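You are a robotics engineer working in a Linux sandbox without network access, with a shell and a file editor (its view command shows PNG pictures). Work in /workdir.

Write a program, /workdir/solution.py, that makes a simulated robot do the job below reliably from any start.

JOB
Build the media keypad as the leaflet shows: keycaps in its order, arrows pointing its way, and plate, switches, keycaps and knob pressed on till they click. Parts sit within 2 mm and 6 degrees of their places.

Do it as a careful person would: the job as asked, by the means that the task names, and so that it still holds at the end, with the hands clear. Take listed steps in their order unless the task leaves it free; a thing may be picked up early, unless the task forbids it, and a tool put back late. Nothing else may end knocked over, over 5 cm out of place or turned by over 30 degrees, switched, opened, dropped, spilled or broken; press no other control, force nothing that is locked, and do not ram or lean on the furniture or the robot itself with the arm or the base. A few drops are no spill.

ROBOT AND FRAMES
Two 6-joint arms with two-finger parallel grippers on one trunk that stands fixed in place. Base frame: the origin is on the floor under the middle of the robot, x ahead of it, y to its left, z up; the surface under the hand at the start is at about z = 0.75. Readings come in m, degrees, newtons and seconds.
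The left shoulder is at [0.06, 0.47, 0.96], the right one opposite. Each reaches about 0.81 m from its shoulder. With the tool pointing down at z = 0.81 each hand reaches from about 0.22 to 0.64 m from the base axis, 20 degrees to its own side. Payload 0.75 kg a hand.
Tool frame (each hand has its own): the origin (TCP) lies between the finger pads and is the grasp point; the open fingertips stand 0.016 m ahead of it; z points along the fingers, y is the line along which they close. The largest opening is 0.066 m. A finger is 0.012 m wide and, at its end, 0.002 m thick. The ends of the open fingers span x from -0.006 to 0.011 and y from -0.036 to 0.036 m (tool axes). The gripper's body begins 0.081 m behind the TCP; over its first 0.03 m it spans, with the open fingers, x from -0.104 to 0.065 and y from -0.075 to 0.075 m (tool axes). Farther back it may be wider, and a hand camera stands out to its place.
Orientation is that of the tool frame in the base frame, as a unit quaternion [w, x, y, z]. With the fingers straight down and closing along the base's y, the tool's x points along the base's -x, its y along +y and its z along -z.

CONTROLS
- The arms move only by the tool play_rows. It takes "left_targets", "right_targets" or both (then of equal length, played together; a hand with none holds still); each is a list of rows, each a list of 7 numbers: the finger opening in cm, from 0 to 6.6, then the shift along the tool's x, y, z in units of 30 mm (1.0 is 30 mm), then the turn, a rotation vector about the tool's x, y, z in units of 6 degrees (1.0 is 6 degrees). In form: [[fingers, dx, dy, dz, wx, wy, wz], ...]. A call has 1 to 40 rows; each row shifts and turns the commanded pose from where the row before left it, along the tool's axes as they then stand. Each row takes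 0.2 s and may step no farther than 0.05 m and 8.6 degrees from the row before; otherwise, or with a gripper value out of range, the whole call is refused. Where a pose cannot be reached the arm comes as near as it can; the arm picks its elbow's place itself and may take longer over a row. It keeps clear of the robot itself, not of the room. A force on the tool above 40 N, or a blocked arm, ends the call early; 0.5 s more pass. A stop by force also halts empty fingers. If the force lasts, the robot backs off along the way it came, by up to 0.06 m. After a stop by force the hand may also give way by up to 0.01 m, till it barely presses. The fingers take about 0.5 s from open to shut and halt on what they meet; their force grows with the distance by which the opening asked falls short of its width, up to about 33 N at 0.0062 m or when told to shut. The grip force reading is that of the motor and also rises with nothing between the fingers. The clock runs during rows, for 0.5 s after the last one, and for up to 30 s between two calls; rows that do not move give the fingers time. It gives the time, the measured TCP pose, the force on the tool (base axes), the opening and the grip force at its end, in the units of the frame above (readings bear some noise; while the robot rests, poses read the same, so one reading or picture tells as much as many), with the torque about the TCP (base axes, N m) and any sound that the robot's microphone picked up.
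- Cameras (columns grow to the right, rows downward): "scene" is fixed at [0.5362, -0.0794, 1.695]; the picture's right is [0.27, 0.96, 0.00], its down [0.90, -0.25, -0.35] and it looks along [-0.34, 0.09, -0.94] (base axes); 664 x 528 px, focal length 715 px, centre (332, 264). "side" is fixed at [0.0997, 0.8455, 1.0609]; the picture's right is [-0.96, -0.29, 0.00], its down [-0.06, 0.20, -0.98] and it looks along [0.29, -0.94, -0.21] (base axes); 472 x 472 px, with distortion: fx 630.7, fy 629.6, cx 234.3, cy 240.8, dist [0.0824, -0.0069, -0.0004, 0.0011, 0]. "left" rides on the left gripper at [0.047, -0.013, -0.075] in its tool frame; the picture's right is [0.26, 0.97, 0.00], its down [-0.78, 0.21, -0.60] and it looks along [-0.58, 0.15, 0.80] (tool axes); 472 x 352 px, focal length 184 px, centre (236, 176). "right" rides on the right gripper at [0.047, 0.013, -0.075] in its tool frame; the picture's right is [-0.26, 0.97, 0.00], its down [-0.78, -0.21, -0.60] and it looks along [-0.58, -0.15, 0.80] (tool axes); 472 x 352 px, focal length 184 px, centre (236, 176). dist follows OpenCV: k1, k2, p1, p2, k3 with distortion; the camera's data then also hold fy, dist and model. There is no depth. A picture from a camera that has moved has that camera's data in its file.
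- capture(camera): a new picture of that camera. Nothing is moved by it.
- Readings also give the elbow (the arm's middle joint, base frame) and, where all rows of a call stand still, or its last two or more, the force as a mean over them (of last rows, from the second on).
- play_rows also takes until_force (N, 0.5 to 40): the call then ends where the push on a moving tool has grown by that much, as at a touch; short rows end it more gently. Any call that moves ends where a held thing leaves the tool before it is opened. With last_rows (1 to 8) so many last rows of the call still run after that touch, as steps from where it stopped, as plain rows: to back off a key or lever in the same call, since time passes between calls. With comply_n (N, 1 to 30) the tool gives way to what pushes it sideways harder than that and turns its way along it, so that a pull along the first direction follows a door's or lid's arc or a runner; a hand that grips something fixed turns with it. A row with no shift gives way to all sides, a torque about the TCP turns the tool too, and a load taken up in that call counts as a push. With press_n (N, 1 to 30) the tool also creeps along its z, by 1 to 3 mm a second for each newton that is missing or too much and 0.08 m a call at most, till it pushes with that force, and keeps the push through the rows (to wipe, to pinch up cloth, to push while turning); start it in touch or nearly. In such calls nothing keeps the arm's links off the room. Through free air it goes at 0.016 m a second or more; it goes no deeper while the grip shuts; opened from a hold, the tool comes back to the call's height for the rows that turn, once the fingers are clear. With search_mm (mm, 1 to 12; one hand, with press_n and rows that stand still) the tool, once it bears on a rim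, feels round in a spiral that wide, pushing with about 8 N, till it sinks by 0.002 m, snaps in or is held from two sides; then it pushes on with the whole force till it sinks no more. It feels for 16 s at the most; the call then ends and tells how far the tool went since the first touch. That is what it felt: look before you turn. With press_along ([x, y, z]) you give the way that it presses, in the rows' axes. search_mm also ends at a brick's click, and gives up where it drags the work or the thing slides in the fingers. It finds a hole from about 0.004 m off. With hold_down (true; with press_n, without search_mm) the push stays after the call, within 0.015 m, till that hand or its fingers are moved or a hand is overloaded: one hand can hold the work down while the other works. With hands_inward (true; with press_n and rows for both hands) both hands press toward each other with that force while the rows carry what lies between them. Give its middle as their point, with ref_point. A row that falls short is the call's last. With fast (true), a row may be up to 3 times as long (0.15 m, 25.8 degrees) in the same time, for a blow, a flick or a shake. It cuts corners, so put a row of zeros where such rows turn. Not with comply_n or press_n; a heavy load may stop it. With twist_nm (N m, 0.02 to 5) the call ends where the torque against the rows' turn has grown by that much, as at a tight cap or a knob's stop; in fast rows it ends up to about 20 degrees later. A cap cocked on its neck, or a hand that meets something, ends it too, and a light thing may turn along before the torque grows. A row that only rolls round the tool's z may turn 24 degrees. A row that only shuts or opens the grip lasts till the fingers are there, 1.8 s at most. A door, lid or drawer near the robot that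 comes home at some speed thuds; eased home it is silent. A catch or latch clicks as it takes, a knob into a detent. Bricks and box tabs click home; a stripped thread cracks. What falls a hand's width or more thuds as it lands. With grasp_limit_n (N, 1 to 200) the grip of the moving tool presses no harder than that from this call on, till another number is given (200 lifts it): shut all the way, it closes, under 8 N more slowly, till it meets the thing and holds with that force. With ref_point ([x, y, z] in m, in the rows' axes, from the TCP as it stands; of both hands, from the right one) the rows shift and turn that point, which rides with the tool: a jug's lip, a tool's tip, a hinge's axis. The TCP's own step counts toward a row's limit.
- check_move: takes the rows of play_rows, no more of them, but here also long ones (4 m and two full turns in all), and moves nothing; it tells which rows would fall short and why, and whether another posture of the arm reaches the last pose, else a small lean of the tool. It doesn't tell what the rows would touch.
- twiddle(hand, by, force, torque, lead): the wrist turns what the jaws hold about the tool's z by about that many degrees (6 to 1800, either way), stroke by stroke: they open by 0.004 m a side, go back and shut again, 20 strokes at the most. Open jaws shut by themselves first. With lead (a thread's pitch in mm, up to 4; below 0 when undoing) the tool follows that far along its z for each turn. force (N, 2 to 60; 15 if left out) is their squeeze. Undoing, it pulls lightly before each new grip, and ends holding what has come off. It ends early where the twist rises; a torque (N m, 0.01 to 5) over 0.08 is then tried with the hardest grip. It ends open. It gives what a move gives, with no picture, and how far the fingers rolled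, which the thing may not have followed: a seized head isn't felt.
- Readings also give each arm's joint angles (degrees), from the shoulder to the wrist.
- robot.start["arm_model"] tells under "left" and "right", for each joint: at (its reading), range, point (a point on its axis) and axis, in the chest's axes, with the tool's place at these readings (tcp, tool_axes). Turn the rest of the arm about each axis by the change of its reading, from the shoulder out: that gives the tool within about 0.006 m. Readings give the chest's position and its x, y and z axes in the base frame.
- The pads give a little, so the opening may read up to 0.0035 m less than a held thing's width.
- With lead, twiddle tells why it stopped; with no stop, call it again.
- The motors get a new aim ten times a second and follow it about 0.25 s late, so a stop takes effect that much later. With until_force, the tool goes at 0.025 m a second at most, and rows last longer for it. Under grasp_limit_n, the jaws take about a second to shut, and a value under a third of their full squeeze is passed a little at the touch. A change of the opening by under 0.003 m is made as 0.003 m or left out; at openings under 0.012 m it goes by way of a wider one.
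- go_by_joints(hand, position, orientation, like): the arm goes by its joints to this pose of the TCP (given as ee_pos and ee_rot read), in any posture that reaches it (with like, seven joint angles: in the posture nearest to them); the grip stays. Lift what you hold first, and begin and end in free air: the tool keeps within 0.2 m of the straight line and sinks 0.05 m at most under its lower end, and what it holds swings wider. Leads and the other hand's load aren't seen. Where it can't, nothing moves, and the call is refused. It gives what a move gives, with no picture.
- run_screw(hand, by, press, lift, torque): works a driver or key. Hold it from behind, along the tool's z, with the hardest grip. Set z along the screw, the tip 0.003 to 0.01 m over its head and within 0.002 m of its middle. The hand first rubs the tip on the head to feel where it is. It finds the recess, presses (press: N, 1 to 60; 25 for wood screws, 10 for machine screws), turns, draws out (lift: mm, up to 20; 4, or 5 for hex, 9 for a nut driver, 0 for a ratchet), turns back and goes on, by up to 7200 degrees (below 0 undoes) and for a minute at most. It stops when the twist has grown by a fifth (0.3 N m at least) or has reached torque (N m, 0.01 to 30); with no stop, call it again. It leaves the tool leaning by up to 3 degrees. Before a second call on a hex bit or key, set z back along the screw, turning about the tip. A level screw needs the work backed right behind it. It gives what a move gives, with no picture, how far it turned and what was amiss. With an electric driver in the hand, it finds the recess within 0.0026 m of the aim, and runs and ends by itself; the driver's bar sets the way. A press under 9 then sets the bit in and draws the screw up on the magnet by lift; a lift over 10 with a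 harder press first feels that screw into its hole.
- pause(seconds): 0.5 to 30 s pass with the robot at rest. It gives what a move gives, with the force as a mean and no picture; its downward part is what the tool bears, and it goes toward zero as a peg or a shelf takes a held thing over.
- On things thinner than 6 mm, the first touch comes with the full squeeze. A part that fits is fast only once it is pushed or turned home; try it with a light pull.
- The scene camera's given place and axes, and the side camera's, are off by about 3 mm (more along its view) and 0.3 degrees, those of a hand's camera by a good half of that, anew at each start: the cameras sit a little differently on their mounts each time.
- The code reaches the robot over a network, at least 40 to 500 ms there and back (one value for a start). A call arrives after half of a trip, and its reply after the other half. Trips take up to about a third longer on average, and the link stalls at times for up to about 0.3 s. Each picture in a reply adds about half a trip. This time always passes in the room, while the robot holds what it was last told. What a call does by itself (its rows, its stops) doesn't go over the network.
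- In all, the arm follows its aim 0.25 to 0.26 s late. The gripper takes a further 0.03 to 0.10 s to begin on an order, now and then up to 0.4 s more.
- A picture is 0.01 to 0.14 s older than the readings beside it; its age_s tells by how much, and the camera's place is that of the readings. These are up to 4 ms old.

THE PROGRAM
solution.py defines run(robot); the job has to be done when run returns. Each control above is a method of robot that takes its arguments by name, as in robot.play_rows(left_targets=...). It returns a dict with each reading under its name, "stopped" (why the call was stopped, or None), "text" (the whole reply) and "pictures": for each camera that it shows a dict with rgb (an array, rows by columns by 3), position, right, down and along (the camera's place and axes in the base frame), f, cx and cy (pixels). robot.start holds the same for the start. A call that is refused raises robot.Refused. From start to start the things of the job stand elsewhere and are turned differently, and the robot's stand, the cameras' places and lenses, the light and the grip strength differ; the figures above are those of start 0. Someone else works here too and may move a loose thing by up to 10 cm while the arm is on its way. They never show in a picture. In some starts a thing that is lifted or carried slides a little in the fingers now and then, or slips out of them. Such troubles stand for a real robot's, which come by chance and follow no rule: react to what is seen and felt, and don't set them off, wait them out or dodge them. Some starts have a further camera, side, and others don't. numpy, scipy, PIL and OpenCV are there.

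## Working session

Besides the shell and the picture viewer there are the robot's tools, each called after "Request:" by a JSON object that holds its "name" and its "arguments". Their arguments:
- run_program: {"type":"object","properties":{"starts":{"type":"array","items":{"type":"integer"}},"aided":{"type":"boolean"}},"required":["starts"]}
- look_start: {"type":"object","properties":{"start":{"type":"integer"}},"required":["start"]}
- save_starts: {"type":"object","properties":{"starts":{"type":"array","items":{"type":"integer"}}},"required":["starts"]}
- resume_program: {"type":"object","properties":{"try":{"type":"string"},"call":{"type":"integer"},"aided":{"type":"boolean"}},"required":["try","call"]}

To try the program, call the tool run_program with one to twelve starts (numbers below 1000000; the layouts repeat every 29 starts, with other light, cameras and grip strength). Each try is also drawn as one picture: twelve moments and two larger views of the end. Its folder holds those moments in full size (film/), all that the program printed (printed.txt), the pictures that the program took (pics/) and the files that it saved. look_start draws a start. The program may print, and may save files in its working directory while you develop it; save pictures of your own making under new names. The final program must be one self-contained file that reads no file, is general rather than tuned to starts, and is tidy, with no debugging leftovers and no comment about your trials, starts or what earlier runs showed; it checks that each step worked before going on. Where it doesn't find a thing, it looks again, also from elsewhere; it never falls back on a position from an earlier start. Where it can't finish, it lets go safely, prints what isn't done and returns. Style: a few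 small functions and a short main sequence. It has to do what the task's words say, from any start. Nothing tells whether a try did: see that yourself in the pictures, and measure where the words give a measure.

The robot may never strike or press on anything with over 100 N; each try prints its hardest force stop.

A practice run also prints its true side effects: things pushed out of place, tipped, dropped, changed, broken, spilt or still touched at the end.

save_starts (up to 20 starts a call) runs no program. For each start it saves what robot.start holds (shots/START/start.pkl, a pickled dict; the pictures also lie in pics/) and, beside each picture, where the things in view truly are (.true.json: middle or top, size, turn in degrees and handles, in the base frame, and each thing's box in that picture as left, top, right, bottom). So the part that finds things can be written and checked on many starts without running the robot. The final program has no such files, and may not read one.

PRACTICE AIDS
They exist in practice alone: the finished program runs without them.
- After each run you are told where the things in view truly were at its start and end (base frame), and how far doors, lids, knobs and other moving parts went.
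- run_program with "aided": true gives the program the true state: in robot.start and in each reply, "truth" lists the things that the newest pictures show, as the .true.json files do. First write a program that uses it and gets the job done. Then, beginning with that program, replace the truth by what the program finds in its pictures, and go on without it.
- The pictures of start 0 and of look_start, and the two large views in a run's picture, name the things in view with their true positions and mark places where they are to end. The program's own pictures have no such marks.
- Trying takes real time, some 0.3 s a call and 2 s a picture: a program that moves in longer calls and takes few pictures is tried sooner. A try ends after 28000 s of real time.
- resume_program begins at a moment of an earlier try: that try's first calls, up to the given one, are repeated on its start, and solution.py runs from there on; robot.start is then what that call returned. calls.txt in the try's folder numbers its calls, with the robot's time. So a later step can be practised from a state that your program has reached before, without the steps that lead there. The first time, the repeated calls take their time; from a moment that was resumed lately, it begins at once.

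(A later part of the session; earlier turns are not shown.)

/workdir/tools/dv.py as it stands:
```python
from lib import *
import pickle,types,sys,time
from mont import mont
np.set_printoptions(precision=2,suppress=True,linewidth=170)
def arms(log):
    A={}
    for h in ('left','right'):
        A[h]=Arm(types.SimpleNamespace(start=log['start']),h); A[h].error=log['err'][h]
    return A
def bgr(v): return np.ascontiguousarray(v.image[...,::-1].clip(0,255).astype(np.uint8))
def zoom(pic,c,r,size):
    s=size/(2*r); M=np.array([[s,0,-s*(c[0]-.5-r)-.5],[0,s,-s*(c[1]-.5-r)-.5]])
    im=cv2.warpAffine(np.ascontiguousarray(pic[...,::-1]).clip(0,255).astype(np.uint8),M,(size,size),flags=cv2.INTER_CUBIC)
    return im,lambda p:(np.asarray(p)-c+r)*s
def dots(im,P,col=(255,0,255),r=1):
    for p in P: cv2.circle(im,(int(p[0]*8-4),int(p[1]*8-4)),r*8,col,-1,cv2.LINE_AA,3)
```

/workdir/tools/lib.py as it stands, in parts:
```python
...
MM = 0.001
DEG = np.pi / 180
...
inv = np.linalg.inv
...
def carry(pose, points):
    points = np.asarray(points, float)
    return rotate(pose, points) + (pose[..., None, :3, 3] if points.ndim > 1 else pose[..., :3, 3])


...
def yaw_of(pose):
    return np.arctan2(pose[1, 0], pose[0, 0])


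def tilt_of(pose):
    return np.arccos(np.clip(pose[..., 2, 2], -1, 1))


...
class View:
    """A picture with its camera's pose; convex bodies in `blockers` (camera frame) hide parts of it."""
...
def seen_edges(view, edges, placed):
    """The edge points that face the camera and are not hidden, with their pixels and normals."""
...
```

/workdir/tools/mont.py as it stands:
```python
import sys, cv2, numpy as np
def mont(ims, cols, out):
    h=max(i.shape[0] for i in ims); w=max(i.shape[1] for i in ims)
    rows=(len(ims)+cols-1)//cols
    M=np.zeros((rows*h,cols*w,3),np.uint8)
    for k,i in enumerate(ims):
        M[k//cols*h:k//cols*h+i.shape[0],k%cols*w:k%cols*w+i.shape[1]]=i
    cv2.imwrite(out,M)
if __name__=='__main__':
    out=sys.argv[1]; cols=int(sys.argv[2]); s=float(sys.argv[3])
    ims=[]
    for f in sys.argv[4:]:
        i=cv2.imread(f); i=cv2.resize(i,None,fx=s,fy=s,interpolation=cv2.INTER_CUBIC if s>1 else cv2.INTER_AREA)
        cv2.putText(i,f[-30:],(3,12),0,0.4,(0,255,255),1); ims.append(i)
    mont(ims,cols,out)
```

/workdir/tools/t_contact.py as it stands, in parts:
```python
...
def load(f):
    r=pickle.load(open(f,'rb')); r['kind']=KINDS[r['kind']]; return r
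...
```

Request:
{"name": "run_program", "arguments": {"starts": [59,66,24,227,28,311,331,332,333,336,338,339], "aided": true}}

```text
start 59: the program ran to its end; ended at 703 s after 419 calls; force stops 0; side effects: none; picture: runs/063_start59/film.png
truly, at the start (base frame, m): keypad case middle [0.3, 0.072, 0.774], turned -148.0 degrees; keypad circuit board middle [0.386, 0.24, 0.779], turned -89.0 degrees; switch plate middle [0.296, 0.238, 0.771], turned -89.0 degrees; key switch middle [0.407, 0.004, 0.768], turned 7.0 degrees; key switch middle [0.221, -0.102, 0.757], turned -63.0 degrees; key switch middle [0.213, -0.15, 0.757], turned 74.0 degrees; key switch middle [0.338, -0.176, 0.768], turned -44.0 degrees; key switch middle [0.219, -0.195, 0.757], turned 7.0 degrees; keycap middle [0.372, -0.232, 0.765], turned -52.0 degrees; keycap middle [0.28, -0.238, 0.765], turned 123.0 degrees; keycap middle [0.363, -0.08, 0.765], turned 19.0 degrees; keycap middle [0.386, -0.176, 0.765], turned 87.0 degrees; keycap middle [0.43, -0.065, 0.765], turned -160.0 degrees; knurled knob middle [0.36, -0.023, 0.769], turned 42.0 degrees; project board middle [0.345, 0.044, 0.759], turned -89.0 degrees; leaflet middle [0.568, 0.06, 0.883], turned -90.0 degrees
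truly, at the end (base frame, m): keypad case middle [0.3, 0.072, 0.774], turned -148.0 degrees; keypad circuit board middle [0.295, 0.079, 0.794], turned -147.0 degrees; switch plate middle [0.286, 0.112, 0.773], turned -148.0 degrees; key switch middle [0.407, 0.003, 0.768], turned 7.0 degrees; key switch middle [0.221, -0.102, 0.757], turned -63.0 degrees; key switch middle [0.213, -0.15, 0.757], turned 74.0 degrees; key switch middle [0.338, -0.176, 0.768], turned -44.0 degrees; key switch middle [0.219, -0.195, 0.757], turned 7.0 degrees; keycap middle [0.372, -0.232, 0.765], turned -52.0 degrees; keycap middle [0.28, -0.238, 0.765], turned 123.0 degrees; keycap middle [0.363, -0.081, 0.765], turned 19.0 degrees; keycap middle [0.386, -0.176, 0.765], turned 87.0 degrees; keycap middle [0.43, -0.065, 0.765], turned -160.0 degrees; knurled knob middle [0.36, -0.024, 0.769], turned 42.0 degrees; ruler middle [0.26, 0.548, 0.751], turned -91.0 degrees; steel parts dish middle [0.381, 0.459, 0.771], turned 7.0 degrees
#67 dropped circuit board
#158 dropped plate
#194 the plate is not in the left hand as it should be
#230 the plate is not in the left hand as it should be
#266 the plate is not in the left hand as it should be
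#302 the plate is not in the left hand as it should be
#338 the plate is not in the left hand as it should be
#374 the plate is not in the left hand as it should be
#410 the plate is not in the left hand as it should be
Stopped, as the plate is not in the left hand as it should be. Not done: the plate, switch 1, switch 2, switch 3, switch 4, switch 5, the blue keycap, the green keycap, the yellow keycap, the white keycap, the red keycap, the knob
end #419

start 66: the program ran to its end; ended at 625 s after 313 calls; force stops 3, the hardest at 54 N; side effects: none; picture: runs/063_start66/film.png
truly, at the start (base frame, m): keypad case middle [0.306, 0.196, 0.774], turned -162.0 degrees; keypad circuit board middle [0.375, 0.35, 0.779], turned -90.0 degrees; switch plate middle [0.285, 0.351, 0.771], turned -90.0 degrees; key switch middle [0.406, 0.105, 0.768], turned -66.0 degrees; key switch middle [0.237, 0.072, 0.768], turned 155.0 degrees; key switch middle [0.323, 0.123, 0.768], turned -108.0 degrees; key switch middle [0.36, -0.121, 0.768], turned -45.0 degrees; key switch middle [0.43, -0.055, 0.768], turned -45.0 degrees; keycap middle [0.359, 0.053, 0.765], turned 158.0 degrees; keycap middle [0.228, -0.092, 0.765], turned -178.0 degrees; keycap middle [0.37, -0.006, 0.765], turned 89.0 degrees; keycap middle [0.411, 0.042, 0.765], turned 180.0 degrees; keycap middle [0.272, 0.126, 0.765], turned 83.0 degrees; knurled knob middle [0.265, -0.136, 0.769], turned 34.0 degrees; project board middle [0.329, 0.156, 0.759], turned -90.0 degrees; leaflet middle [0.568, 0.16, 0.883], turned -90.0 degrees
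truly, at the end (base frame, m): keypad case middle [0.309, 0.195, 0.774], turned -162.0 degrees; keypad circuit board middle [0.309, 0.195, 0.79], turned 18.0 degrees; switch plate middle [0.303, 0.221, 0.782], turned -8.0 degrees; key switch middle [0.407, 0.104, 0.768], turned -66.0 degrees; key switch middle [0.238, 0.071, 0.768], turned 155.0 degrees; key switch middle [0.324, 0.122, 0.768], turned -108.0 degrees; key switch middle [0.36, -0.121, 0.768], turned -45.0 degrees; key switch middle [0.431, -0.056, 0.768], turned -45.0 degrees; keycap middle [0.36, 0.053, 0.765], turned 158.0 degrees; keycap middle [0.229, -0.093, 0.765], turned -178.0 degrees; keycap middle [0.37, -0.007, 0.765], turned 89.0 degrees; keycap middle [0.412, 0.041, 0.765], turned 180.0 degrees; keycap middle [0.273, 0.125, 0.765], turned 83.0 degrees; knurled knob middle [0.265, -0.137, 0.769], turned 34.0 degrees; steel parts dish middle [0.386, 0.551, 0.771], turned 2.0 degrees; ruler middle [0.252, 0.654, 0.751], turned -90.0 degrees
#102 dropped plate
#138 the plate is not in the left hand as it should be
#168 the left arm was stopped: stopped in row 4 (left hand): the force on the tool passed its limit at 40 N (the readings are from after the stop); the commanded pose is now the measured one
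#189 the left arm was stopped: stopped in row 5 (left hand): the force on the tool passed its limit at 40 N (the readings are from after the stop); the commanded pose is now the measured one
#214 the left arm was stopped: stopped in row 1 (left hand): the force on the tool passed its limit at 54 N (the readings are from after the stop); the commanded pose is now the measured one
#244 the plate is not in the left hand as it should be
#275 the plate is not in the left hand as it should be
#304 the plate is not in the left hand as it should be
Stopped, as the plate is not in the left hand as it should be. Not done: the plate, switch 1, switch 2, switch 3, switch 4, switch 5, the blue keycap, the green keycap, the yellow keycap, the white keycap, the red keycap, the knob
end #313

start 24: the program ran to its end; ended at 2870 s after 1989 calls; force stops 2, the hardest at 42 N; side effects: none; picture: runs/063_start24/film.png
truly, at the start (base frame, m): keypad case middle [0.439, 0.12, 0.774], turned 12.0 degrees; keypad circuit board middle [0.491, 0.255, 0.779], turned -92.0 degrees; switch plate middle [0.402, 0.258, 0.771], turned -92.0 degrees; key switch middle [0.321, 0.103, 0.758], turned 161.0 degrees; key switch middle [0.421, 0.022, 0.768], turned -138.0 degrees; key switch middle [0.452, -0.153, 0.768], turned 88.0 degrees; key switch middle [0.408, -0.026, 0.768], turned -38.0 degrees; key switch middle [0.349, -0.06, 0.768], turned 107.0 degrees; keycap middle [0.381, 0.038, 0.765], turned -180.0 degrees; keycap middle [0.373, -0.218, 0.765], turned 102.0 degrees; keycap middle [0.404, -0.263, 0.754], turned 55.0 degrees; keycap middle [0.487, -0.134, 0.765], turned 112.0 degrees; keycap middle [0.344, -0.122, 0.765], turned -132.0 degrees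; knurled knob middle [0.315, -0.198, 0.76], turned 85.0 degrees; project board middle [0.439, 0.061, 0.759], turned -92.0 degrees; leaflet middle [0.668, 0.06, 0.883], turned -90.0 degrees
truly, at the end (base frame, m): keypad case middle [0.42, 0.125, 0.774], turned -151.0 degrees; keypad circuit board middle [0.42, 0.125, 0.79], turned -151.0 degrees; switch plate middle [0.42, 0.125, 0.784], turned -151.0 degrees; key switch middle [0.467, 0.151, 0.789], turned -151.0 degrees; key switch middle [0.45, 0.142, 0.789], turned -150.0 degrees; key switch middle [0.434, 0.133, 0.789], turned 119.0 degrees; key switch middle [0.4, 0.114, 0.789], turned 119.0 degrees; key switch middle [0.417, 0.123, 0.789], turned 119.0 degrees; keycap middle [0.467, 0.151, 0.797], turned -151.0 degrees; keycap middle [0.45, 0.142, 0.797], turned -151.0 degrees; keycap middle [0.434, 0.133, 0.797], turned -152.0 degrees; keycap middle [0.417, 0.123, 0.797], turned -62.0 degrees; keycap middle [0.4, 0.114, 0.797], turned -60.0 degrees; knurled knob middle [0.374, 0.1, 0.796], turned 143.0 degrees; ruler middle [0.347, 0.538, 0.751], turned -89.0 degrees; steel parts dish middle [0.48, 0.46, 0.771], turned 0.0 degrees
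#241 the switch did not click
#656 dropped switch
#945 a switch is missing
#1405 dropped yellow keycap
#1637 a yellow keycap is missing
end #1989

start 227: the program ran to its end; ended at 2582 s after 1733 calls; force stops 1, the hardest at 41 N; side effects: none; picture: runs/063_start227/film.png
truly, at the start (base frame, m): keypad case middle [0.439, 0.12, 0.774], turned 12.0 degrees; keypad circuit board middle [0.491, 0.255, 0.779], turned -92.0 degrees; switch plate middle [0.402, 0.258, 0.771], turned -92.0 degrees; key switch middle [0.321, 0.103, 0.758], turned 161.0 degrees; key switch middle [0.421, 0.022, 0.768], turned -138.0 degrees; key switch middle [0.452, -0.153, 0.768], turned 88.0 degrees; key switch middle [0.408, -0.026, 0.768], turned -38.0 degrees; key switch middle [0.349, -0.06, 0.768], turned 107.0 degrees; keycap middle [0.381, 0.038, 0.765], turned -180.0 degrees; keycap middle [0.373, -0.218, 0.765], turned 102.0 degrees; keycap middle [0.404, -0.263, 0.754], turned 55.0 degrees; keycap middle [0.487, -0.134, 0.765], turned 112.0 degrees; keycap middle [0.344, -0.122, 0.765], turned -132.0 degrees; knurled knob middle [0.315, -0.198, 0.76], turned 85.0 degrees; project board middle [0.439, 0.061, 0.759], turned -92.0 degrees; leaflet middle [0.668, 0.06, 0.883], turned -90.0 degrees
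truly, at the end (base frame, m): keypad case middle [0.42, 0.126, 0.774], turned -153.0 degrees; keypad circuit board middle [0.419, 0.126, 0.79], turned -153.0 degrees; switch plate middle [0.42, 0.126, 0.784], turned -153.0 degrees; key switch middle [0.4, 0.115, 0.789], turned -153.0 degrees; key switch middle [0.434, 0.133, 0.789], turned -153.0 degrees; key switch middle [0.468, 0.15, 0.789], turned 117.0 degrees; key switch middle [0.417, 0.124, 0.789], turned -152.0 degrees; key switch middle [0.451, 0.142, 0.789], turned 117.0 degrees; keycap middle [0.468, 0.15, 0.797], turned -153.0 degrees; keycap middle [0.451, 0.142, 0.797], turned -153.0 degrees; keycap middle [0.434, 0.133, 0.797], turned -152.0 degrees; keycap middle [0.417, 0.124, 0.797], turned -62.0 degrees; keycap middle [0.4, 0.115, 0.797], turned 119.0 degrees; knurled knob middle [0.373, 0.102, 0.796], turned -129.0 degrees; ruler middle [0.347, 0.538, 0.751], turned -89.0 degrees; steel parts dish middle [0.48, 0.46, 0.771], turned 0.0 degrees
#94 dropped plate
#123 the plate is not in the left hand as it should be
#152 the plate is not in the left hand as it should be
#180 the plate is not in the left hand as it should be
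#208 the plate is not in the left hand as it should be
#267 the left arm was stopped: stopped in row 33 (left hand): the held thing left the tool; the commanded pose is now the measured one
#662 dropped switch
#1119 the left arm was stopped: stopped in row 5 (left hand): the held thing left the tool; the commanded pose is now the measured one
#1350 dropped red keycap
#1527 a red keycap is missing
end #1733

start 28: the program ran to its end; ended at 1685 s after 1235 calls; force stops 0; side effects: none; picture: runs/063_start28/film.png
truly, at the start (base frame, m): keypad case middle [0.445, 0.21, 0.774], turned -90.0 degrees; keypad circuit board middle [0.435, 0.405, 0.779], turned -90.0 degrees; switch plate middle [0.345, 0.405, 0.771], turned -90.0 degrees; key switch middle [0.3, 0.111, 0.768], turned 109.0 degrees; key switch middle [0.266, -0.018, 0.757], turned 148.0 degrees; key switch middle [0.455, 0.001, 0.768], turned -61.0 degrees; key switch middle [0.392, 0.159, 0.768], turned -14.0 degrees; key switch middle [0.292, 0.035, 0.768], turned 9.0 degrees; keycap middle [0.483, -0.055, 0.765], turned -93.0 degrees; keycap middle [0.51, 0.016, 0.754], turned -13.0 degrees; keycap middle [0.37, 0.118, 0.765], turned 114.0 degrees; keycap middle [0.494, 0.079, 0.765], turned -133.0 degrees; keycap middle [0.339, 0.156, 0.765], turned 82.0 degrees; knurled knob middle [0.396, -0.068, 0.769], turned -27.0 degrees; project board middle [0.39, 0.21, 0.759], turned -90.0 degrees; leaflet middle [0.618, 0.21, 0.883], turned -90.0 degrees
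truly, at the end (base frame, m): keypad case middle [0.443, 0.212, 0.774], turned -90.0 degrees; keypad circuit board middle [0.442, 0.212, 0.79], turned 90.0 degrees; switch plate middle [0.443, 0.212, 0.784], turned 90.0 degrees; key switch middle [0.443, 0.196, 0.789], turned -179.0 degrees; key switch middle [0.443, 0.177, 0.789], turned -90.0 degrees; key switch middle [0.443, 0.234, 0.789], turned 0.0 degrees; key switch middle [0.443, 0.158, 0.789], turned 90.0 degrees; key switch middle [0.443, 0.215, 0.789], turned -90.0 degrees; keycap middle [0.443, 0.158, 0.797], turned 90.0 degrees; keycap middle [0.443, 0.177, 0.797], turned 90.0 degrees; keycap middle [0.443, 0.196, 0.797], turned 91.0 degrees; keycap middle [0.443, 0.215, 0.797], turned -90.0 degrees; keycap middle [0.443, 0.234, 0.797], turned 90.0 degrees; knurled knob middle [0.442, 0.264, 0.796], turned -66.0 degrees; ruler middle [0.3, 0.69, 0.751], turned -87.0 degrees; steel parts dish middle [0.43, 0.61, 0.771], turned 0.0 degrees
#173 dropped switch
#465 a switch is missing
#990 dropped knob
#1150 a knob is missing
end #1235

start 311: the program ran to its end; ended at 2733 s after 1649 calls; force stops 1, the hardest at 43 N; side effects: none; picture: runs/063_start311/film.png
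truly, at the start (base frame, m): keypad case middle [0.39, 0.032, 0.774], turned 139.0 degrees; keypad circuit board middle [0.484, 0.207, 0.779], turned -90.0 degrees; switch plate middle [0.394, 0.207, 0.771], turned -90.0 degrees; key switch middle [0.522, -0.212, 0.768], turned -40.0 degrees; key switch middle [0.454, -0.085, 0.768], turned -66.0 degrees; key switch middle [0.346, -0.069, 0.768], turned -150.0 degrees; key switch middle [0.406, -0.147, 0.768], turned 176.0 degrees; key switch middle [0.359, -0.192, 0.768], turned -112.0 degrees; keycap middle [0.538, -0.269, 0.765], turned -36.0 degrees; keycap middle [0.488, -0.195, 0.765], turned -5.0 degrees; keycap middle [0.452, -0.275, 0.765], turned -75.0 degrees; keycap middle [0.404, -0.278, 0.765], turned 106.0 degrees; keycap middle [0.532, -0.17, 0.765], turned -12.0 degrees; knurled knob middle [0.425, -0.209, 0.769], turned -148.0 degrees; project board middle [0.439, 0.012, 0.759], turned -90.0 degrees; leaflet middle [0.668, 0.01, 0.883], turned -90.0 degrees
truly, at the end (base frame, m): keypad case middle [0.416, 0.196, 0.774], turned -1.0 degrees; keypad circuit board middle [0.415, 0.196, 0.79], turned 179.0 degrees; switch plate middle [0.416, 0.196, 0.784], turned 179.0 degrees; key switch middle [0.47, 0.195, 0.789], turned 178.0 degrees; key switch middle [0.451, 0.195, 0.789], turned 89.0 degrees; key switch middle [0.413, 0.196, 0.789], turned 89.0 degrees; key switch middle [0.394, 0.196, 0.789], turned -1.0 degrees; key switch middle [0.432, 0.196, 0.789], turned 89.0 degrees; keycap middle [0.47, 0.195, 0.797], turned 179.0 degrees; keycap middle [0.451, 0.195, 0.797], turned 179.0 degrees; keycap middle [0.432, 0.196, 0.797], turned 179.0 degrees; keycap middle [0.413, 0.196, 0.797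], turned -1.0 degrees; keycap middle [0.394, 0.196, 0.797], turned 180.0 degrees; knurled knob middle [0.363, 0.197, 0.796], turned 44.0 degrees; ruler middle [0.348, 0.492, 0.751], turned -88.0 degrees; power resistor middle [0.429, 0.586, 0.758], turned -86.0 degrees
#91 dropped circuit board
#276 dropped plate
#798 dropped switch
#1310 dropped red keycap
#1457 a red keycap is missing
end #1649

start 331: the program ran to its end; ended at 1250 s after 924 calls; force stops 0; side effects: none; picture: runs/063_start331/film.png
truly, at the start (base frame, m): keypad case middle [0.445, 0.11, 0.774], turned -90.0 degrees; keypad circuit board middle [0.435, 0.305, 0.779], turned -90.0 degrees; switch plate middle [0.345, 0.305, 0.771], turned -90.0 degrees; key switch middle [0.372, -0.022, 0.768], turned -100.0 degrees; key switch middle [0.371, -0.141, 0.768], turned 45.0 degrees; key switch middle [0.446, -0.178, 0.768], turned 33.0 degrees; key switch middle [0.488, -0.099, 0.768], turned -137.0 degrees; key switch middle [0.379, 0.039, 0.768], turned -69.0 degrees; keycap middle [0.397, 0.074, 0.765], turned -73.0 degrees; keycap middle [0.511, 0.037, 0.754], turned 91.0 degrees; keycap middle [0.316, -0.164, 0.765], turned -2.0 degrees; keycap middle [0.461, 0.001, 0.765], turned -90.0 degrees; keycap middle [0.31, 0.083, 0.765], turned -105.0 degrees; knurled knob middle [0.265, -0.082, 0.76], turned 73.0 degrees; project board middle [0.39, 0.11, 0.759], turned -90.0 degrees; leaflet middle [0.618, 0.11, 0.883], turned -90.0 degrees
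truly, at the end (base frame, m): keypad case middle [0.401, 0.133, 0.774], turned 15.0 degrees; keypad circuit board middle [0.401, 0.133, 0.79], turned -165.0 degrees; switch plate middle [0.401, 0.133, 0.784], turned -165.0 degrees; key switch middle [0.38, 0.127, 0.789], turned -164.0 degrees; key switch middle [0.416, 0.137, 0.789], turned -75.0 degrees; key switch middle [0.398, 0.132, 0.789], turned -165.0 degrees; key switch middle [0.435, 0.142, 0.789], turned 15.0 degrees; key switch middle [0.453, 0.147, 0.789], turned 15.0 degrees; keycap middle [0.453, 0.147, 0.797], turned -165.0 degrees; keycap middle [0.435, 0.142, 0.797], turned -164.0 degrees; keycap middle [0.416, 0.137, 0.797], turned -165.0 degrees; keycap middle [0.398, 0.132, 0.797], turned -165.0 degrees; keycap middle [0.38, 0.127, 0.797], turned 16.0 degrees; knurled knob middle [0.351, 0.119, 0.796], turned 39.0 degrees; ruler middle [0.301, 0.602, 0.751], turned -93.0 degrees; steel parts dish middle [0.423, 0.497, 0.771], turned -3.0 degrees
#694 the yellow keycap has turned in the fingers
end #924

start 332: the program ran to its end; ended at 1256 s after 839 calls; force stops 0; side effects: none; picture: runs/063_start332/film.png
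truly, at the start (base frame, m): keypad case middle [0.391, 0.101, 0.774], turned -7.0 degrees; keypad circuit board middle [0.435, 0.255, 0.779], turned -90.0 degrees; switch plate middle [0.345, 0.255, 0.771], turned -90.0 degrees; key switch middle [0.411, -0.063, 0.768], turned -60.0 degrees; key switch middle [0.313, -0.076, 0.769], turned -88.0 degrees; key switch middle [0.44, -0.194, 0.768], turned 46.0 degrees; key switch middle [0.362, -0.022, 0.768], turned -172.0 degrees; key switch middle [0.304, -0.152, 0.768], turned 115.0 degrees; keycap middle [0.414, -0.24, 0.762], turned -156.0 degrees; keycap middle [0.295, -0.02, 0.765], turned 36.0 degrees; keycap middle [0.387, -0.172, 0.765], turned 69.0 degrees; keycap middle [0.3, -0.109, 0.765], turned 105.0 degrees; keycap middle [0.292, -0.205, 0.765], turned -72.0 degrees; knurled knob middle [0.347, -0.213, 0.769], turned 106.0 degrees; project board middle [0.39, 0.06, 0.759], turned -90.0 degrees; leaflet middle [0.618, 0.06, 0.883], turned -90.0 degrees
truly, at the end (base frame, m): keypad case middle [0.388, 0.107, 0.774], turned -6.0 degrees; keypad circuit board middle [0.388, 0.107, 0.79], turned 175.0 degrees; switch plate middle [0.388, 0.107, 0.784], turned 174.0 degrees; key switch middle [0.442, 0.102, 0.789], turned 84.0 degrees; key switch middle [0.366, 0.109, 0.789], turned -96.0 degrees; key switch middle [0.423, 0.104, 0.789], turned 174.0 degrees; key switch middle [0.404, 0.106, 0.789], turned 84.0 degrees; key switch middle [0.385, 0.107, 0.789], turned -5.0 degrees; keycap middle [0.442, 0.102, 0.797], turned 174.0 degrees; keycap middle [0.423, 0.104, 0.797], turned 175.0 degrees; keycap middle [0.404, 0.106, 0.797], turned 174.0 degrees; keycap middle [0.385, 0.107, 0.797],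 turned -96.0 degrees; keycap middle [0.366, 0.109, 0.797], turned -6.0 degrees; knurled knob middle [0.336, 0.112, 0.796], turned 152.0 degrees; ruler middle [0.308, 0.564, 0.751], turned -93.0 degrees; steel parts dish middle [0.43, 0.46, 0.771], turned 0.0 degrees
#785 the knob has turned in the fingers
end #839

start 333: the program ran to its end; ended at 1401 s after 848 calls; force stops 0; side effects: none; picture: runs/063_start333/film.png
truly, at the start (base frame, m): keypad case middle [0.267, 0.228, 0.774], turned 89.0 degrees; keypad circuit board middle [0.385, 0.405, 0.779], turned -90.0 degrees; switch plate middle [0.295, 0.405, 0.771], turned -90.0 degrees; key switch middle [0.315, -0.035, 0.768], turned 6.0 degrees; key switch middle [0.422, 0.007, 0.768], turned -104.0 degrees; key switch middle [0.459, 0.072, 0.757], turned -99.0 degrees; key switch middle [0.343, -0.083, 0.768], turned -35.0 degrees; key switch middle [0.22, 0.01, 0.758], turned 115.0 degrees; keycap middle [0.286, -0.114, 0.754], turned -90.0 degrees; keycap middle [0.313, 0.02, 0.765], turned 168.0 degrees; keycap middle [0.244, -0.046, 0.765], turned -13.0 degrees; keycap middle [0.438, -0.063, 0.765], turned 152.0 degrees; keycap middle [0.379, -0.077, 0.765], turned 63.0 degrees; knurled knob middle [0.365, -0.009, 0.769], turned 141.0 degrees; project board middle [0.34, 0.21, 0.759], turned -90.0 degrees; leaflet middle [0.568, 0.21, 0.883], turned -90.0 degrees
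truly, at the end (base frame, m): keypad case middle [0.263, 0.231, 0.774], turned 89.0 degrees; keypad circuit board middle [0.263, 0.231, 0.79], turned -91.0 degrees; switch plate middle [0.263, 0.231, 0.784], turned -91.0 degrees; key switch middle [0.263, 0.209, 0.789], turned -1.0 degrees; key switch middle [0.264, 0.247, 0.789], turned 179.0 degrees; key switch middle [0.264, 0.285, 0.789], turned -1.0 degrees; key switch middle [0.263, 0.228, 0.789], turned -1.0 degrees; key switch middle [0.264, 0.266, 0.789], turned -1.0 degrees; keycap middle [0.264, 0.285, 0.797], turned -91.0 degrees; keycap middle [0.264, 0.266, 0.797], turned -89.0 degrees; keycap middle [0.264, 0.247, 0.797], turned -91.0 degrees; keycap middle [0.263, 0.228, 0.797], turned 178.0 degrees; keycap middle [0.263, 0.209, 0.797], turned 90.0 degrees; knurled knob middle [0.262, 0.179, 0.796], turned 154.0 degrees; steel parts dish middle [0.38, 0.61, 0.771], turned 0.0 degrees; ruler middle [0.251, 0.696, 0.751], turned -90.0 degrees
#352 the left arm was stopped: stopped in row 6 (left hand): the held thing left the tool; the commanded pose is now the measured one
end #848

start 336: the program ran to its end; ended at 1176 s after 809 calls; force stops 0; side effects: none; picture: runs/063_start336/film.png
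truly, at the start (base frame, m): keypad case middle [0.376, 0.121, 0.774], turned 5.0 degrees; keypad circuit board middle [0.423, 0.26, 0.779], turned -89.0 degrees; switch plate middle [0.333, 0.258, 0.771], turned -89.0 degrees; key switch middle [0.3, -0.131, 0.768], turned -90.0 degrees; key switch middle [0.473, 0.032, 0.768], turned 35.0 degrees; key switch middle [0.313, 0.035, 0.768], turned -15.0 degrees; key switch middle [0.374, -0.013, 0.768], turned 18.0 degrees; key switch middle [0.319, -0.215, 0.768], turned 14.0 degrees; keycap middle [0.386, -0.224, 0.765], turned 72.0 degrees; keycap middle [0.505, -0.196, 0.754], turned -169.0 degrees; keycap middle [0.441, -0.255, 0.754], turned -160.0 degrees; keycap middle [0.428, 0.025, 0.765], turned 16.0 degrees; keycap middle [0.473, -0.225, 0.765], turned -16.0 degrees; knurled knob middle [0.506, -0.111, 0.76], turned -88.0 degrees; project board middle [0.382, 0.064, 0.759], turned -89.0 degrees; precision screwdriver middle [0.623, -0.222, 0.756], turned -6.0 degrees
truly, at the end (base frame, m): keypad case middle [0.376, 0.122, 0.774], turned 5.0 degrees; keypad circuit board middle [0.375, 0.123, 0.79], turned -175.0 degrees; switch plate middle [0.376, 0.122, 0.784], turned -175.0 degrees; key switch middle [0.373, 0.122, 0.789], turned 5.0 degrees; key switch middle [0.411, 0.125, 0.789], turned 95.0 degrees; key switch middle [0.392, 0.124, 0.789], turned 95.0 degrees; key switch middle [0.43, 0.127, 0.789], turned 5.0 degrees; key switch middle [0.354, 0.12, 0.789], turned 5.0 degrees; keycap middle [0.43, 0.127, 0.797], turned -175.0 degrees; keycap middle [0.411, 0.125, 0.797], turned -175.0 degrees; keycap middle [0.392, 0.124, 0.797], turned -175.0 degrees; keycap middle [0.373, 0.122,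 0.797], turned -85.0 degrees; keycap middle [0.354, 0.12, 0.797], turned -174.0 degrees; knurled knob middle [0.324, 0.118, 0.796], turned 162.0 degrees; ruler middle [0.29, 0.562, 0.751], turned -91.0 degrees; steel parts dish middle [0.44, 0.454, 0.771], turned 2.0 degrees
end #809

start 338: the program ran to its end; ended at 1015 s after 678 calls; force stops 0; side effects: none; picture: runs/063_start338/film.png
truly, at the start (base frame, m): keypad case middle [0.444, 0.155, 0.774], turned -90.0 degrees; keypad circuit board middle [0.435, 0.35, 0.779], turned -90.0 degrees; switch plate middle [0.345, 0.351, 0.771], turned -90.0 degrees; key switch middle [0.441, 0.046, 0.768], turned -146.0 degrees; key switch middle [0.458, -0.102, 0.768], turned -37.0 degrees; key switch middle [0.341, -0.191, 0.757], turned -1.0 degrees; key switch middle [0.302, 0.024, 0.768], turned 73.0 degrees; key switch middle [0.332, -0.081, 0.77], turned -90.0 degrees; keycap middle [0.396, 0.043, 0.765], turned 129.0 degrees; keycap middle [0.404, -0.033, 0.765], turned 132.0 degrees; keycap middle [0.396, 0.086, 0.765], turned 37.0 degrees; keycap middle [0.355, 0.126, 0.765], turned -95.0 degrees; keycap middle [0.297, -0.09, 0.765], turned -30.0 degrees; knurled knob middle [0.385, -0.131, 0.769], turned 67.0 degrees; project board middle [0.389, 0.155, 0.759], turned -90.0 degrees; precision screwdriver middle [0.623, -0.122, 0.756], turned -6.0 degrees
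truly, at the end (base frame, m): keypad case middle [0.44, 0.157, 0.774], turned -92.0 degrees; keypad circuit board middle [0.441, 0.157, 0.79], turned 88.0 degrees; switch plate middle [0.44, 0.157, 0.784], turned 88.0 degrees; key switch middle [0.441, 0.16, 0.789], turned 178.0 degrees; key switch middle [0.439, 0.122, 0.789], turned -92.0 degrees; key switch middle [0.439, 0.103, 0.789], turned 178.0 degrees; key switch middle [0.44, 0.141, 0.789], turned -2.0 degrees; key switch middle [0.441, 0.179, 0.789], turned -92.0 degrees; keycap middle [0.439, 0.103, 0.797], turned 88.0 degrees; keycap middle [0.439, 0.122, 0.797], turned 89.0 degrees; keycap middle [0.44, 0.141, 0.797], turned 88.0 degrees; keycap middle [0.441, 0.16, 0.797], turned 87.0 degrees; keycap middle [0.441, 0.179, 0.797], turned 178.0 degrees; knurled knob middle [0.442, 0.209, 0.796], turned -49.0 degrees; steel parts dish middle [0.42, 0.553, 0.771], turned -1.0 degrees; ruler middle [0.301, 0.692, 0.751], turned -87.0 degrees
end #678

start 339: the program ran to its end; ended at 1207 s after 812 calls; force stops 0; side effects: none; picture: runs/063_start339/film.png
truly, at the start (base frame, m): keypad case middle [0.435, 0.246, 0.774], turned 173.0 degrees; keypad circuit board middle [0.485, 0.405, 0.779], turned -90.0 degrees; switch plate middle [0.395, 0.405, 0.771], turned -90.0 degrees; key switch middle [0.343, 0.05, 0.768], turned 146.0 degrees; key switch middle [0.317, 0.241, 0.757], turned -144.0 degrees; key switch middle [0.556, -0.113, 0.758], turned -9.0 degrees; key switch middle [0.443, 0.184, 0.768], turned 135.0 degrees; key switch middle [0.542, 0.018, 0.768], turned 161.0 degrees; keycap middle [0.327, 0.015, 0.761], turned -112.0 degrees; keycap middle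 [0.345, 0.146, 0.765], turned 174.0 degrees; keycap middle [0.414, -0.081, 0.765], turned -25.0 degrees; keycap middle [0.312, -0.043, 0.754], turned 69.0 degrees; keycap middle [0.33, 0.106, 0.762], turned 47.0 degrees; knurled knob middle [0.484, -0.071, 0.769], turned -107.0 degrees; project board middle [0.44, 0.21, 0.759], turned -90.0 degrees; precision screwdriver middle [0.673, -0.071, 0.756], turned -6.0 degrees
truly, at the end (base frame, m): keypad case middle [0.434, 0.246, 0.774], turned 173.0 degrees; keypad circuit board middle [0.434, 0.246, 0.79], turned -7.0 degrees; switch plate middle [0.434, 0.246, 0.784], turned -7.0 degrees; key switch middle [0.437, 0.246, 0.789], turned 84.0 degrees; key switch middle [0.4, 0.25, 0.789], turned 84.0 degrees; key switch middle [0.381, 0.253, 0.789], turned 83.0 degrees; key switch middle [0.418, 0.248, 0.789], turned -97.0 degrees; key switch middle [0.456, 0.243, 0.789], turned -7.0 degrees; keycap middle [0.381, 0.253, 0.797], turned -7.0 degrees; keycap middle [0.4, 0.25, 0.797], turned -7.0 degrees; keycap middle [0.418, 0.248, 0.797], turned -6.0 degrees; keycap middle [0.437, 0.246, 0.797], turned -7.0 degrees; keycap middle [0.456, 0.243, 0.797], turned -9.0 degrees; knurled knob middle [0.485, 0.24, 0.796], turned 108.0 degrees; steel parts dish middle [0.476, 0.605, 0.771], turned -1.0 degrees; ruler middle [0.363, 0.752, 0.751], turned -89.0 degrees
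end #812
```

```bash
cd /workdir; for r in 063_start59 063_start66 063_start227; do echo == $r; awk '/DROPPED plate/{p=1} p' runs/$r/out.txt | grep -v "survey\|free_hands\|recover\|fit_plate\|back_on" | cut -c1-140 | head -34; done
```

```text
== 063_start59
    DROPPED plate
    TROUBLE dropped plate
  > find_big #161 t247  plate
   > take_big #176 t281  plate
    > measure_big #176 t281  plate
     measure_big pic18 q0.74 [0.0 0.6 -0.3 0.2 0.1 0.0]
     measure_big pic18 q0.51 [-1.1 -0.5 -0.5 0.0 -1.1 -0.4]
    !! 184 ["left hand out of reach, approached as far as the arm can: row 3 (row 3: the arm would meet the robot's body; short by 0.007 m a
    !! 185 ["left hand out of reach, approached as far as the arm can: row 1 (row 1: the arm would meet the robot's body; short by 0.01 m an
    !! 186 ["left hand out of reach, approached as far as the arm can: row 3 (row 3: the arm would meet the robot's body; short by 0.007 m a
    settle 9 [-7.3 -0.3 -17.1 0.3 -1.2 -0.1]
    slide [-7.7 -1.8 -16.6 0.5 -1.6 -0.0] F [-3.1  7.3  2.4]
    width 0.0
    TROUBLE the plate is not in the left hand as it should be
  > find_big #197 t315  plate
   > take_big #212 t348  plate
    > measure_big #212 t348  plate
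     measure_big pic22 q0.69 [0.2 0.6 0.1 0.1 -0.0 0.0]
     measure_big pic22 q0.46 [-0.4 -0.5 -0.2 -0.1 -0.3 -0.1]
    !! 224 ["left hand out of reach, approached as far as the arm can: row 3 (row 3: the arm would meet the robot's body; short by 0.004 m a
    !! 225 ["left hand out of reach, approached as far as the arm can: row 1 (row 1: the arm would meet the robot's body; short by 0.005 m a
    !! 226 ["left hand out of reach, approached as far as the arm can: row 1 (row 1: the arm would meet the robot's body; short by 0.009 m a
    !! 227 ["left hand out of reach, approached as far as the arm can: row 1 (row 1: the arm would meet the robot's body; short by 0.007 m a
    !! 228 ["left hand out of reach, approached as far as the arm can: row 1 (row 1: the arm would meet the robot's body; short by 0.007 m a
    settle 9 [-1.6 2.8 0.0 0.1 -0.2 -0.4]
    slide [-1.8 2.7 -10.0 0.1 -0.3 -0.2] F [ 1.3 -1.7 -0.8]
    width 0.0
    TROUBLE the plate is not in the left hand as it should be
  > find_big #233 t378  plate
   > take_big #248 t410  plate
    > measure_big #248 t410  plate
     measure_big pic26 q0.73 [0.1 0.3 0.2 0.1 -0.0 0.1]
     measure_big pic26 q0.50 [-1.2 -0.4 0.1 0.1 -1.0 -0.4]
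    !! 255 ["left hand out of reach, approached as far as the arm can: row 2 (row 2: the arm would meet the robot's body; short by 0.005 m a
== 063_start66
    DROPPED plate
    TROUBLE dropped plate
  > find_big #105 t176  plate
   > take_big #120 t215  plate
    > measure_big #120 t215  plate
     measure_big pic11 q0.64 [0.5 -0.2 -0.0 0.1 -0.2 0.0]
     measure_big pic11 q0.41 [-1.5 0.1 -0.3 -0.0 -0.9 0.3]
    settle 9 [0.8 2.1 0.4 -0.4 -0.1 0.1]
    slide [-0.5 2.8 -1.1 -0.7 -0.4 0.4] F [-5.3  4.8 10.2]
    width 0.0255
    TROUBLE the plate is not in the left hand as it should be
  > find_big #141 t258  plate
   > take_big #156 t296  plate
    > measure_big #156 t296  plate
     measure_big pic15 q0.64 [0.2 -0.4 -0.1 0.1 -0.2 -0.1]
     measure_big pic15 q0.40 [-1.3 0.3 -0.3 -0.0 -1.0 0.2]
    settle 4 [-0.1 -0.4 -1.9 -0.2 0.2 0.4]
    !! 168 [] stopped in row 4 (left hand): the force on the tool passed its limit at 40 N (the readings are from after the stop); the comma
    TROUBLE the left arm was stopped: stopped in row 4 (left hand): the force on the tool passed its limit at 40 N (the readings are from af
   > take_big #177 t332  plate
    > measure_big #177 t332  plate
     measure_big pic17 q0.66 [0.3 0.0 0.0 0.4 0.1 -0.0]
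     measure_big pic17 q0.42 [-1.5 0.1 0.4 -0.0 -0.7 0.1]
    settle 4 [0.1 -0.7 -2.1 0.2 0.3 0.1]
    !! 189 [] stopped in row 5 (left hand): the force on the tool passed its limit at 40 N (the readings are from after the stop); the comma
    TROUBLE the left arm was stopped: stopped in row 5 (left hand): the force on the tool passed its limit at 40 N (the readings are from af
   > take_big #198 t368  plate
    > measure_big #198 t368  plate
     measure_big pic19 q0.65 [0.5 -0.1 0.0 0.4 0.1 -0.1]
     measure_big pic19 q0.42 [-1.6 0.1 -0.1 -0.2 -1.2 0.1]
    settle 7 [0.1 -0.5 -2.2 0.0 0.1 0.0]
    slide [1.0 -1.6 -11.8 0.3 0.5 0.4] F [-12.3  15.   29.3]
    !! 214 [] stopped in row 1 (left hand): the force on the tool passed its limit at 54 N (the readings are from after the stop); the comma
    TROUBLE the left arm was stopped: stopped in row 1 (left hand): the force on the tool passed its limit at 54 N (the readings are from af
== 063_start227
    DROPPED plate
    TROUBLE dropped plate
  > find_big #97 t133  plate
   > take_big #112 t162  plate
    > measure_big #112 t162  plate
     measure_big pic11 q0.52 [0.3 -0.2 0.2 0.0 -0.2 0.0]
     measure_big pic11 q0.53 [-6.4 0.2 0.2 -0.1 0.4 0.1]
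    settle 2 [-0.1 0.3 -1.3 -0.2 0.0 -0.3]
    slide [0.1 1.2 -0.8 -0.3 0.2 0.0] F [-9.2  7.2  3.8]
    width 0.0
    TROUBLE the plate is not in the left hand as it should be
  > find_big #126 t181  plate
   > take_big #141 t212  plate
    > measure_big #141 t212  plate
     measure_big pic15 q0.44 [0.4 0.2 0.3 -0.1 0.3 -0.1]
     measure_big pic15 q0.42 [-6.4 -0.2 0.2 0.1 -0.1 -0.1]
    settle 2 [0.2 0.2 -0.3 -0.2 0.1 0.2]
    slide [-0.5 0.0 -5.4 -0.3 -0.0 0.1] F [-12.1   8.8  13.6]
    width 0.0
    TROUBLE the plate is not in the left hand as it should be
  > find_big #155 t232  plate
   > take_big #170 t260  plate
    > measure_big #170 t260  plate
     measure_big pic19 q0.49 [0.6 -0.3 0.5 0.1 -0.0 0.1]
     measure_big pic19 q0.49 [-6.8 0.3 0.5 -0.2 0.4 0.1]
    settle 1 [-0.2 0.4 0.7 0.0 -0.1 0.0]
    slide [1.7 1.5 -2.7 -0.5 0.5 -0.1] F [-0.6  1.7  4.1]
    width 0.0
    TROUBLE the plate is not in the left hand as it should be
  > find_big #183 t278  plate
   > take_big #198 t308  plate
    > measure_big #198 t308  plate
     measure_big pic23 q0.44 [-0.1 0.3 -0.1 0.0 0.3 -0.1]
     measure_big pic23 q0.43 [-6.0 -0.3 -0.1 0.0 -0.0 -0.1]
```

```bash
cd /workdir/tools; cat > t_big.py <<'E'
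from dv import *
d='/workdir/runs/'+sys.argv[1]
P=pickle.load(open(d+'/pics.pkl','rb')); ims=[]
for i in map(int,sys.argv[2:]):
    tag,pic,C,T,w,truth,fits,side=P[i]; v=View(pic,C); im=cv2.resize(bgr(v),None,fx=1.4,fy=1.4,interpolation=cv2.INTER_CUBIC)
    for e,g,p in fits[:1]:
        dots(im,1.4*seen_edges(v,e,inv(C)@p)[1]); print(i,'fit',(carry(p,2.5*MM*Z)/MM).round(),round(yaw_of(p)/DEG),round(tilt_of(p)/DEG))
    print(i,tag,[(t['name'][-5:],t['centre'],t['yaw'],t.get('tilt')) for t in truth if 'plate' in t['name'] or 'circ' in t['name']])
    ims.append(cv2.resize(im,(660,492)))
mont(ims,2,'/workdir/tmp/a.png')
E
grep -h "measure_big pic" ../runs/063_start59/out.txt | awk '{print $2}' | uniq | tr '\n' ' '
```

```text
pic1 pic2 pic6 pic8 pic9 pic11 pic12 pic13 pic14 pic18 pic22 pic26 pic30 pic34 pic38 pic42 
```

```bash
cd /workdir/tools; python3 t_big.py 063_start59 18 22; cp ../tmp/a.png ../tmp/b1.png; python3 t_big.py 063_start66 11 15; cp ../tmp/a.png ../tmp/b2.png; python3 t_big.py 063_start227 11 15;  python3 -c "
import cv2,numpy as np
cv2.imwrite('../tmp/a.png',np.vstack([cv2.imread('../tmp/%s.png'%n) for n in ('b1','b2','a')]))"
```

```text
18 fit [293. 105. 775.] -147 31
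18 measure_big [('board', [0.3, 0.072, 0.79], -148.0, 0), ('plate', [0.29, 0.108, 0.775], -148.0, 31)]
22 fit [293. 105. 775.] -148 31
22 measure_big [('board', [0.3, 0.072, 0.79], -148.0, 0), ('plate', [0.29, 0.108, 0.775], -148.0, 31)]
11 fit [300. 215. 785.] 5 12
11 measure_big [('board', [0.305, 0.196, 0.79], 18.0, 0), ('plate', [0.303, 0.213, 0.785], 4.0, 12)]
15 fit [301. 213. 785.] 4 13
15 measure_big [('board', [0.309, 0.194, 0.79], 17.0, 0), ('plate', [0.304, 0.212, 0.785], 3.0, 13)]
11 fit [436. 171. 780.] -77 10
11 measure_big [('board', [0.439, 0.12, 0.79], 12.0, 0), ('plate', [0.431, 0.178, 0.777], 103.0, 10)]
15 fit [438. 165. 781.] 101 10
15 measure_big [('board', [0.439, 0.12, 0.79], 12.0, 0), ('plate', [0.432, 0.178, 0.777], 102.0, 10)]
```

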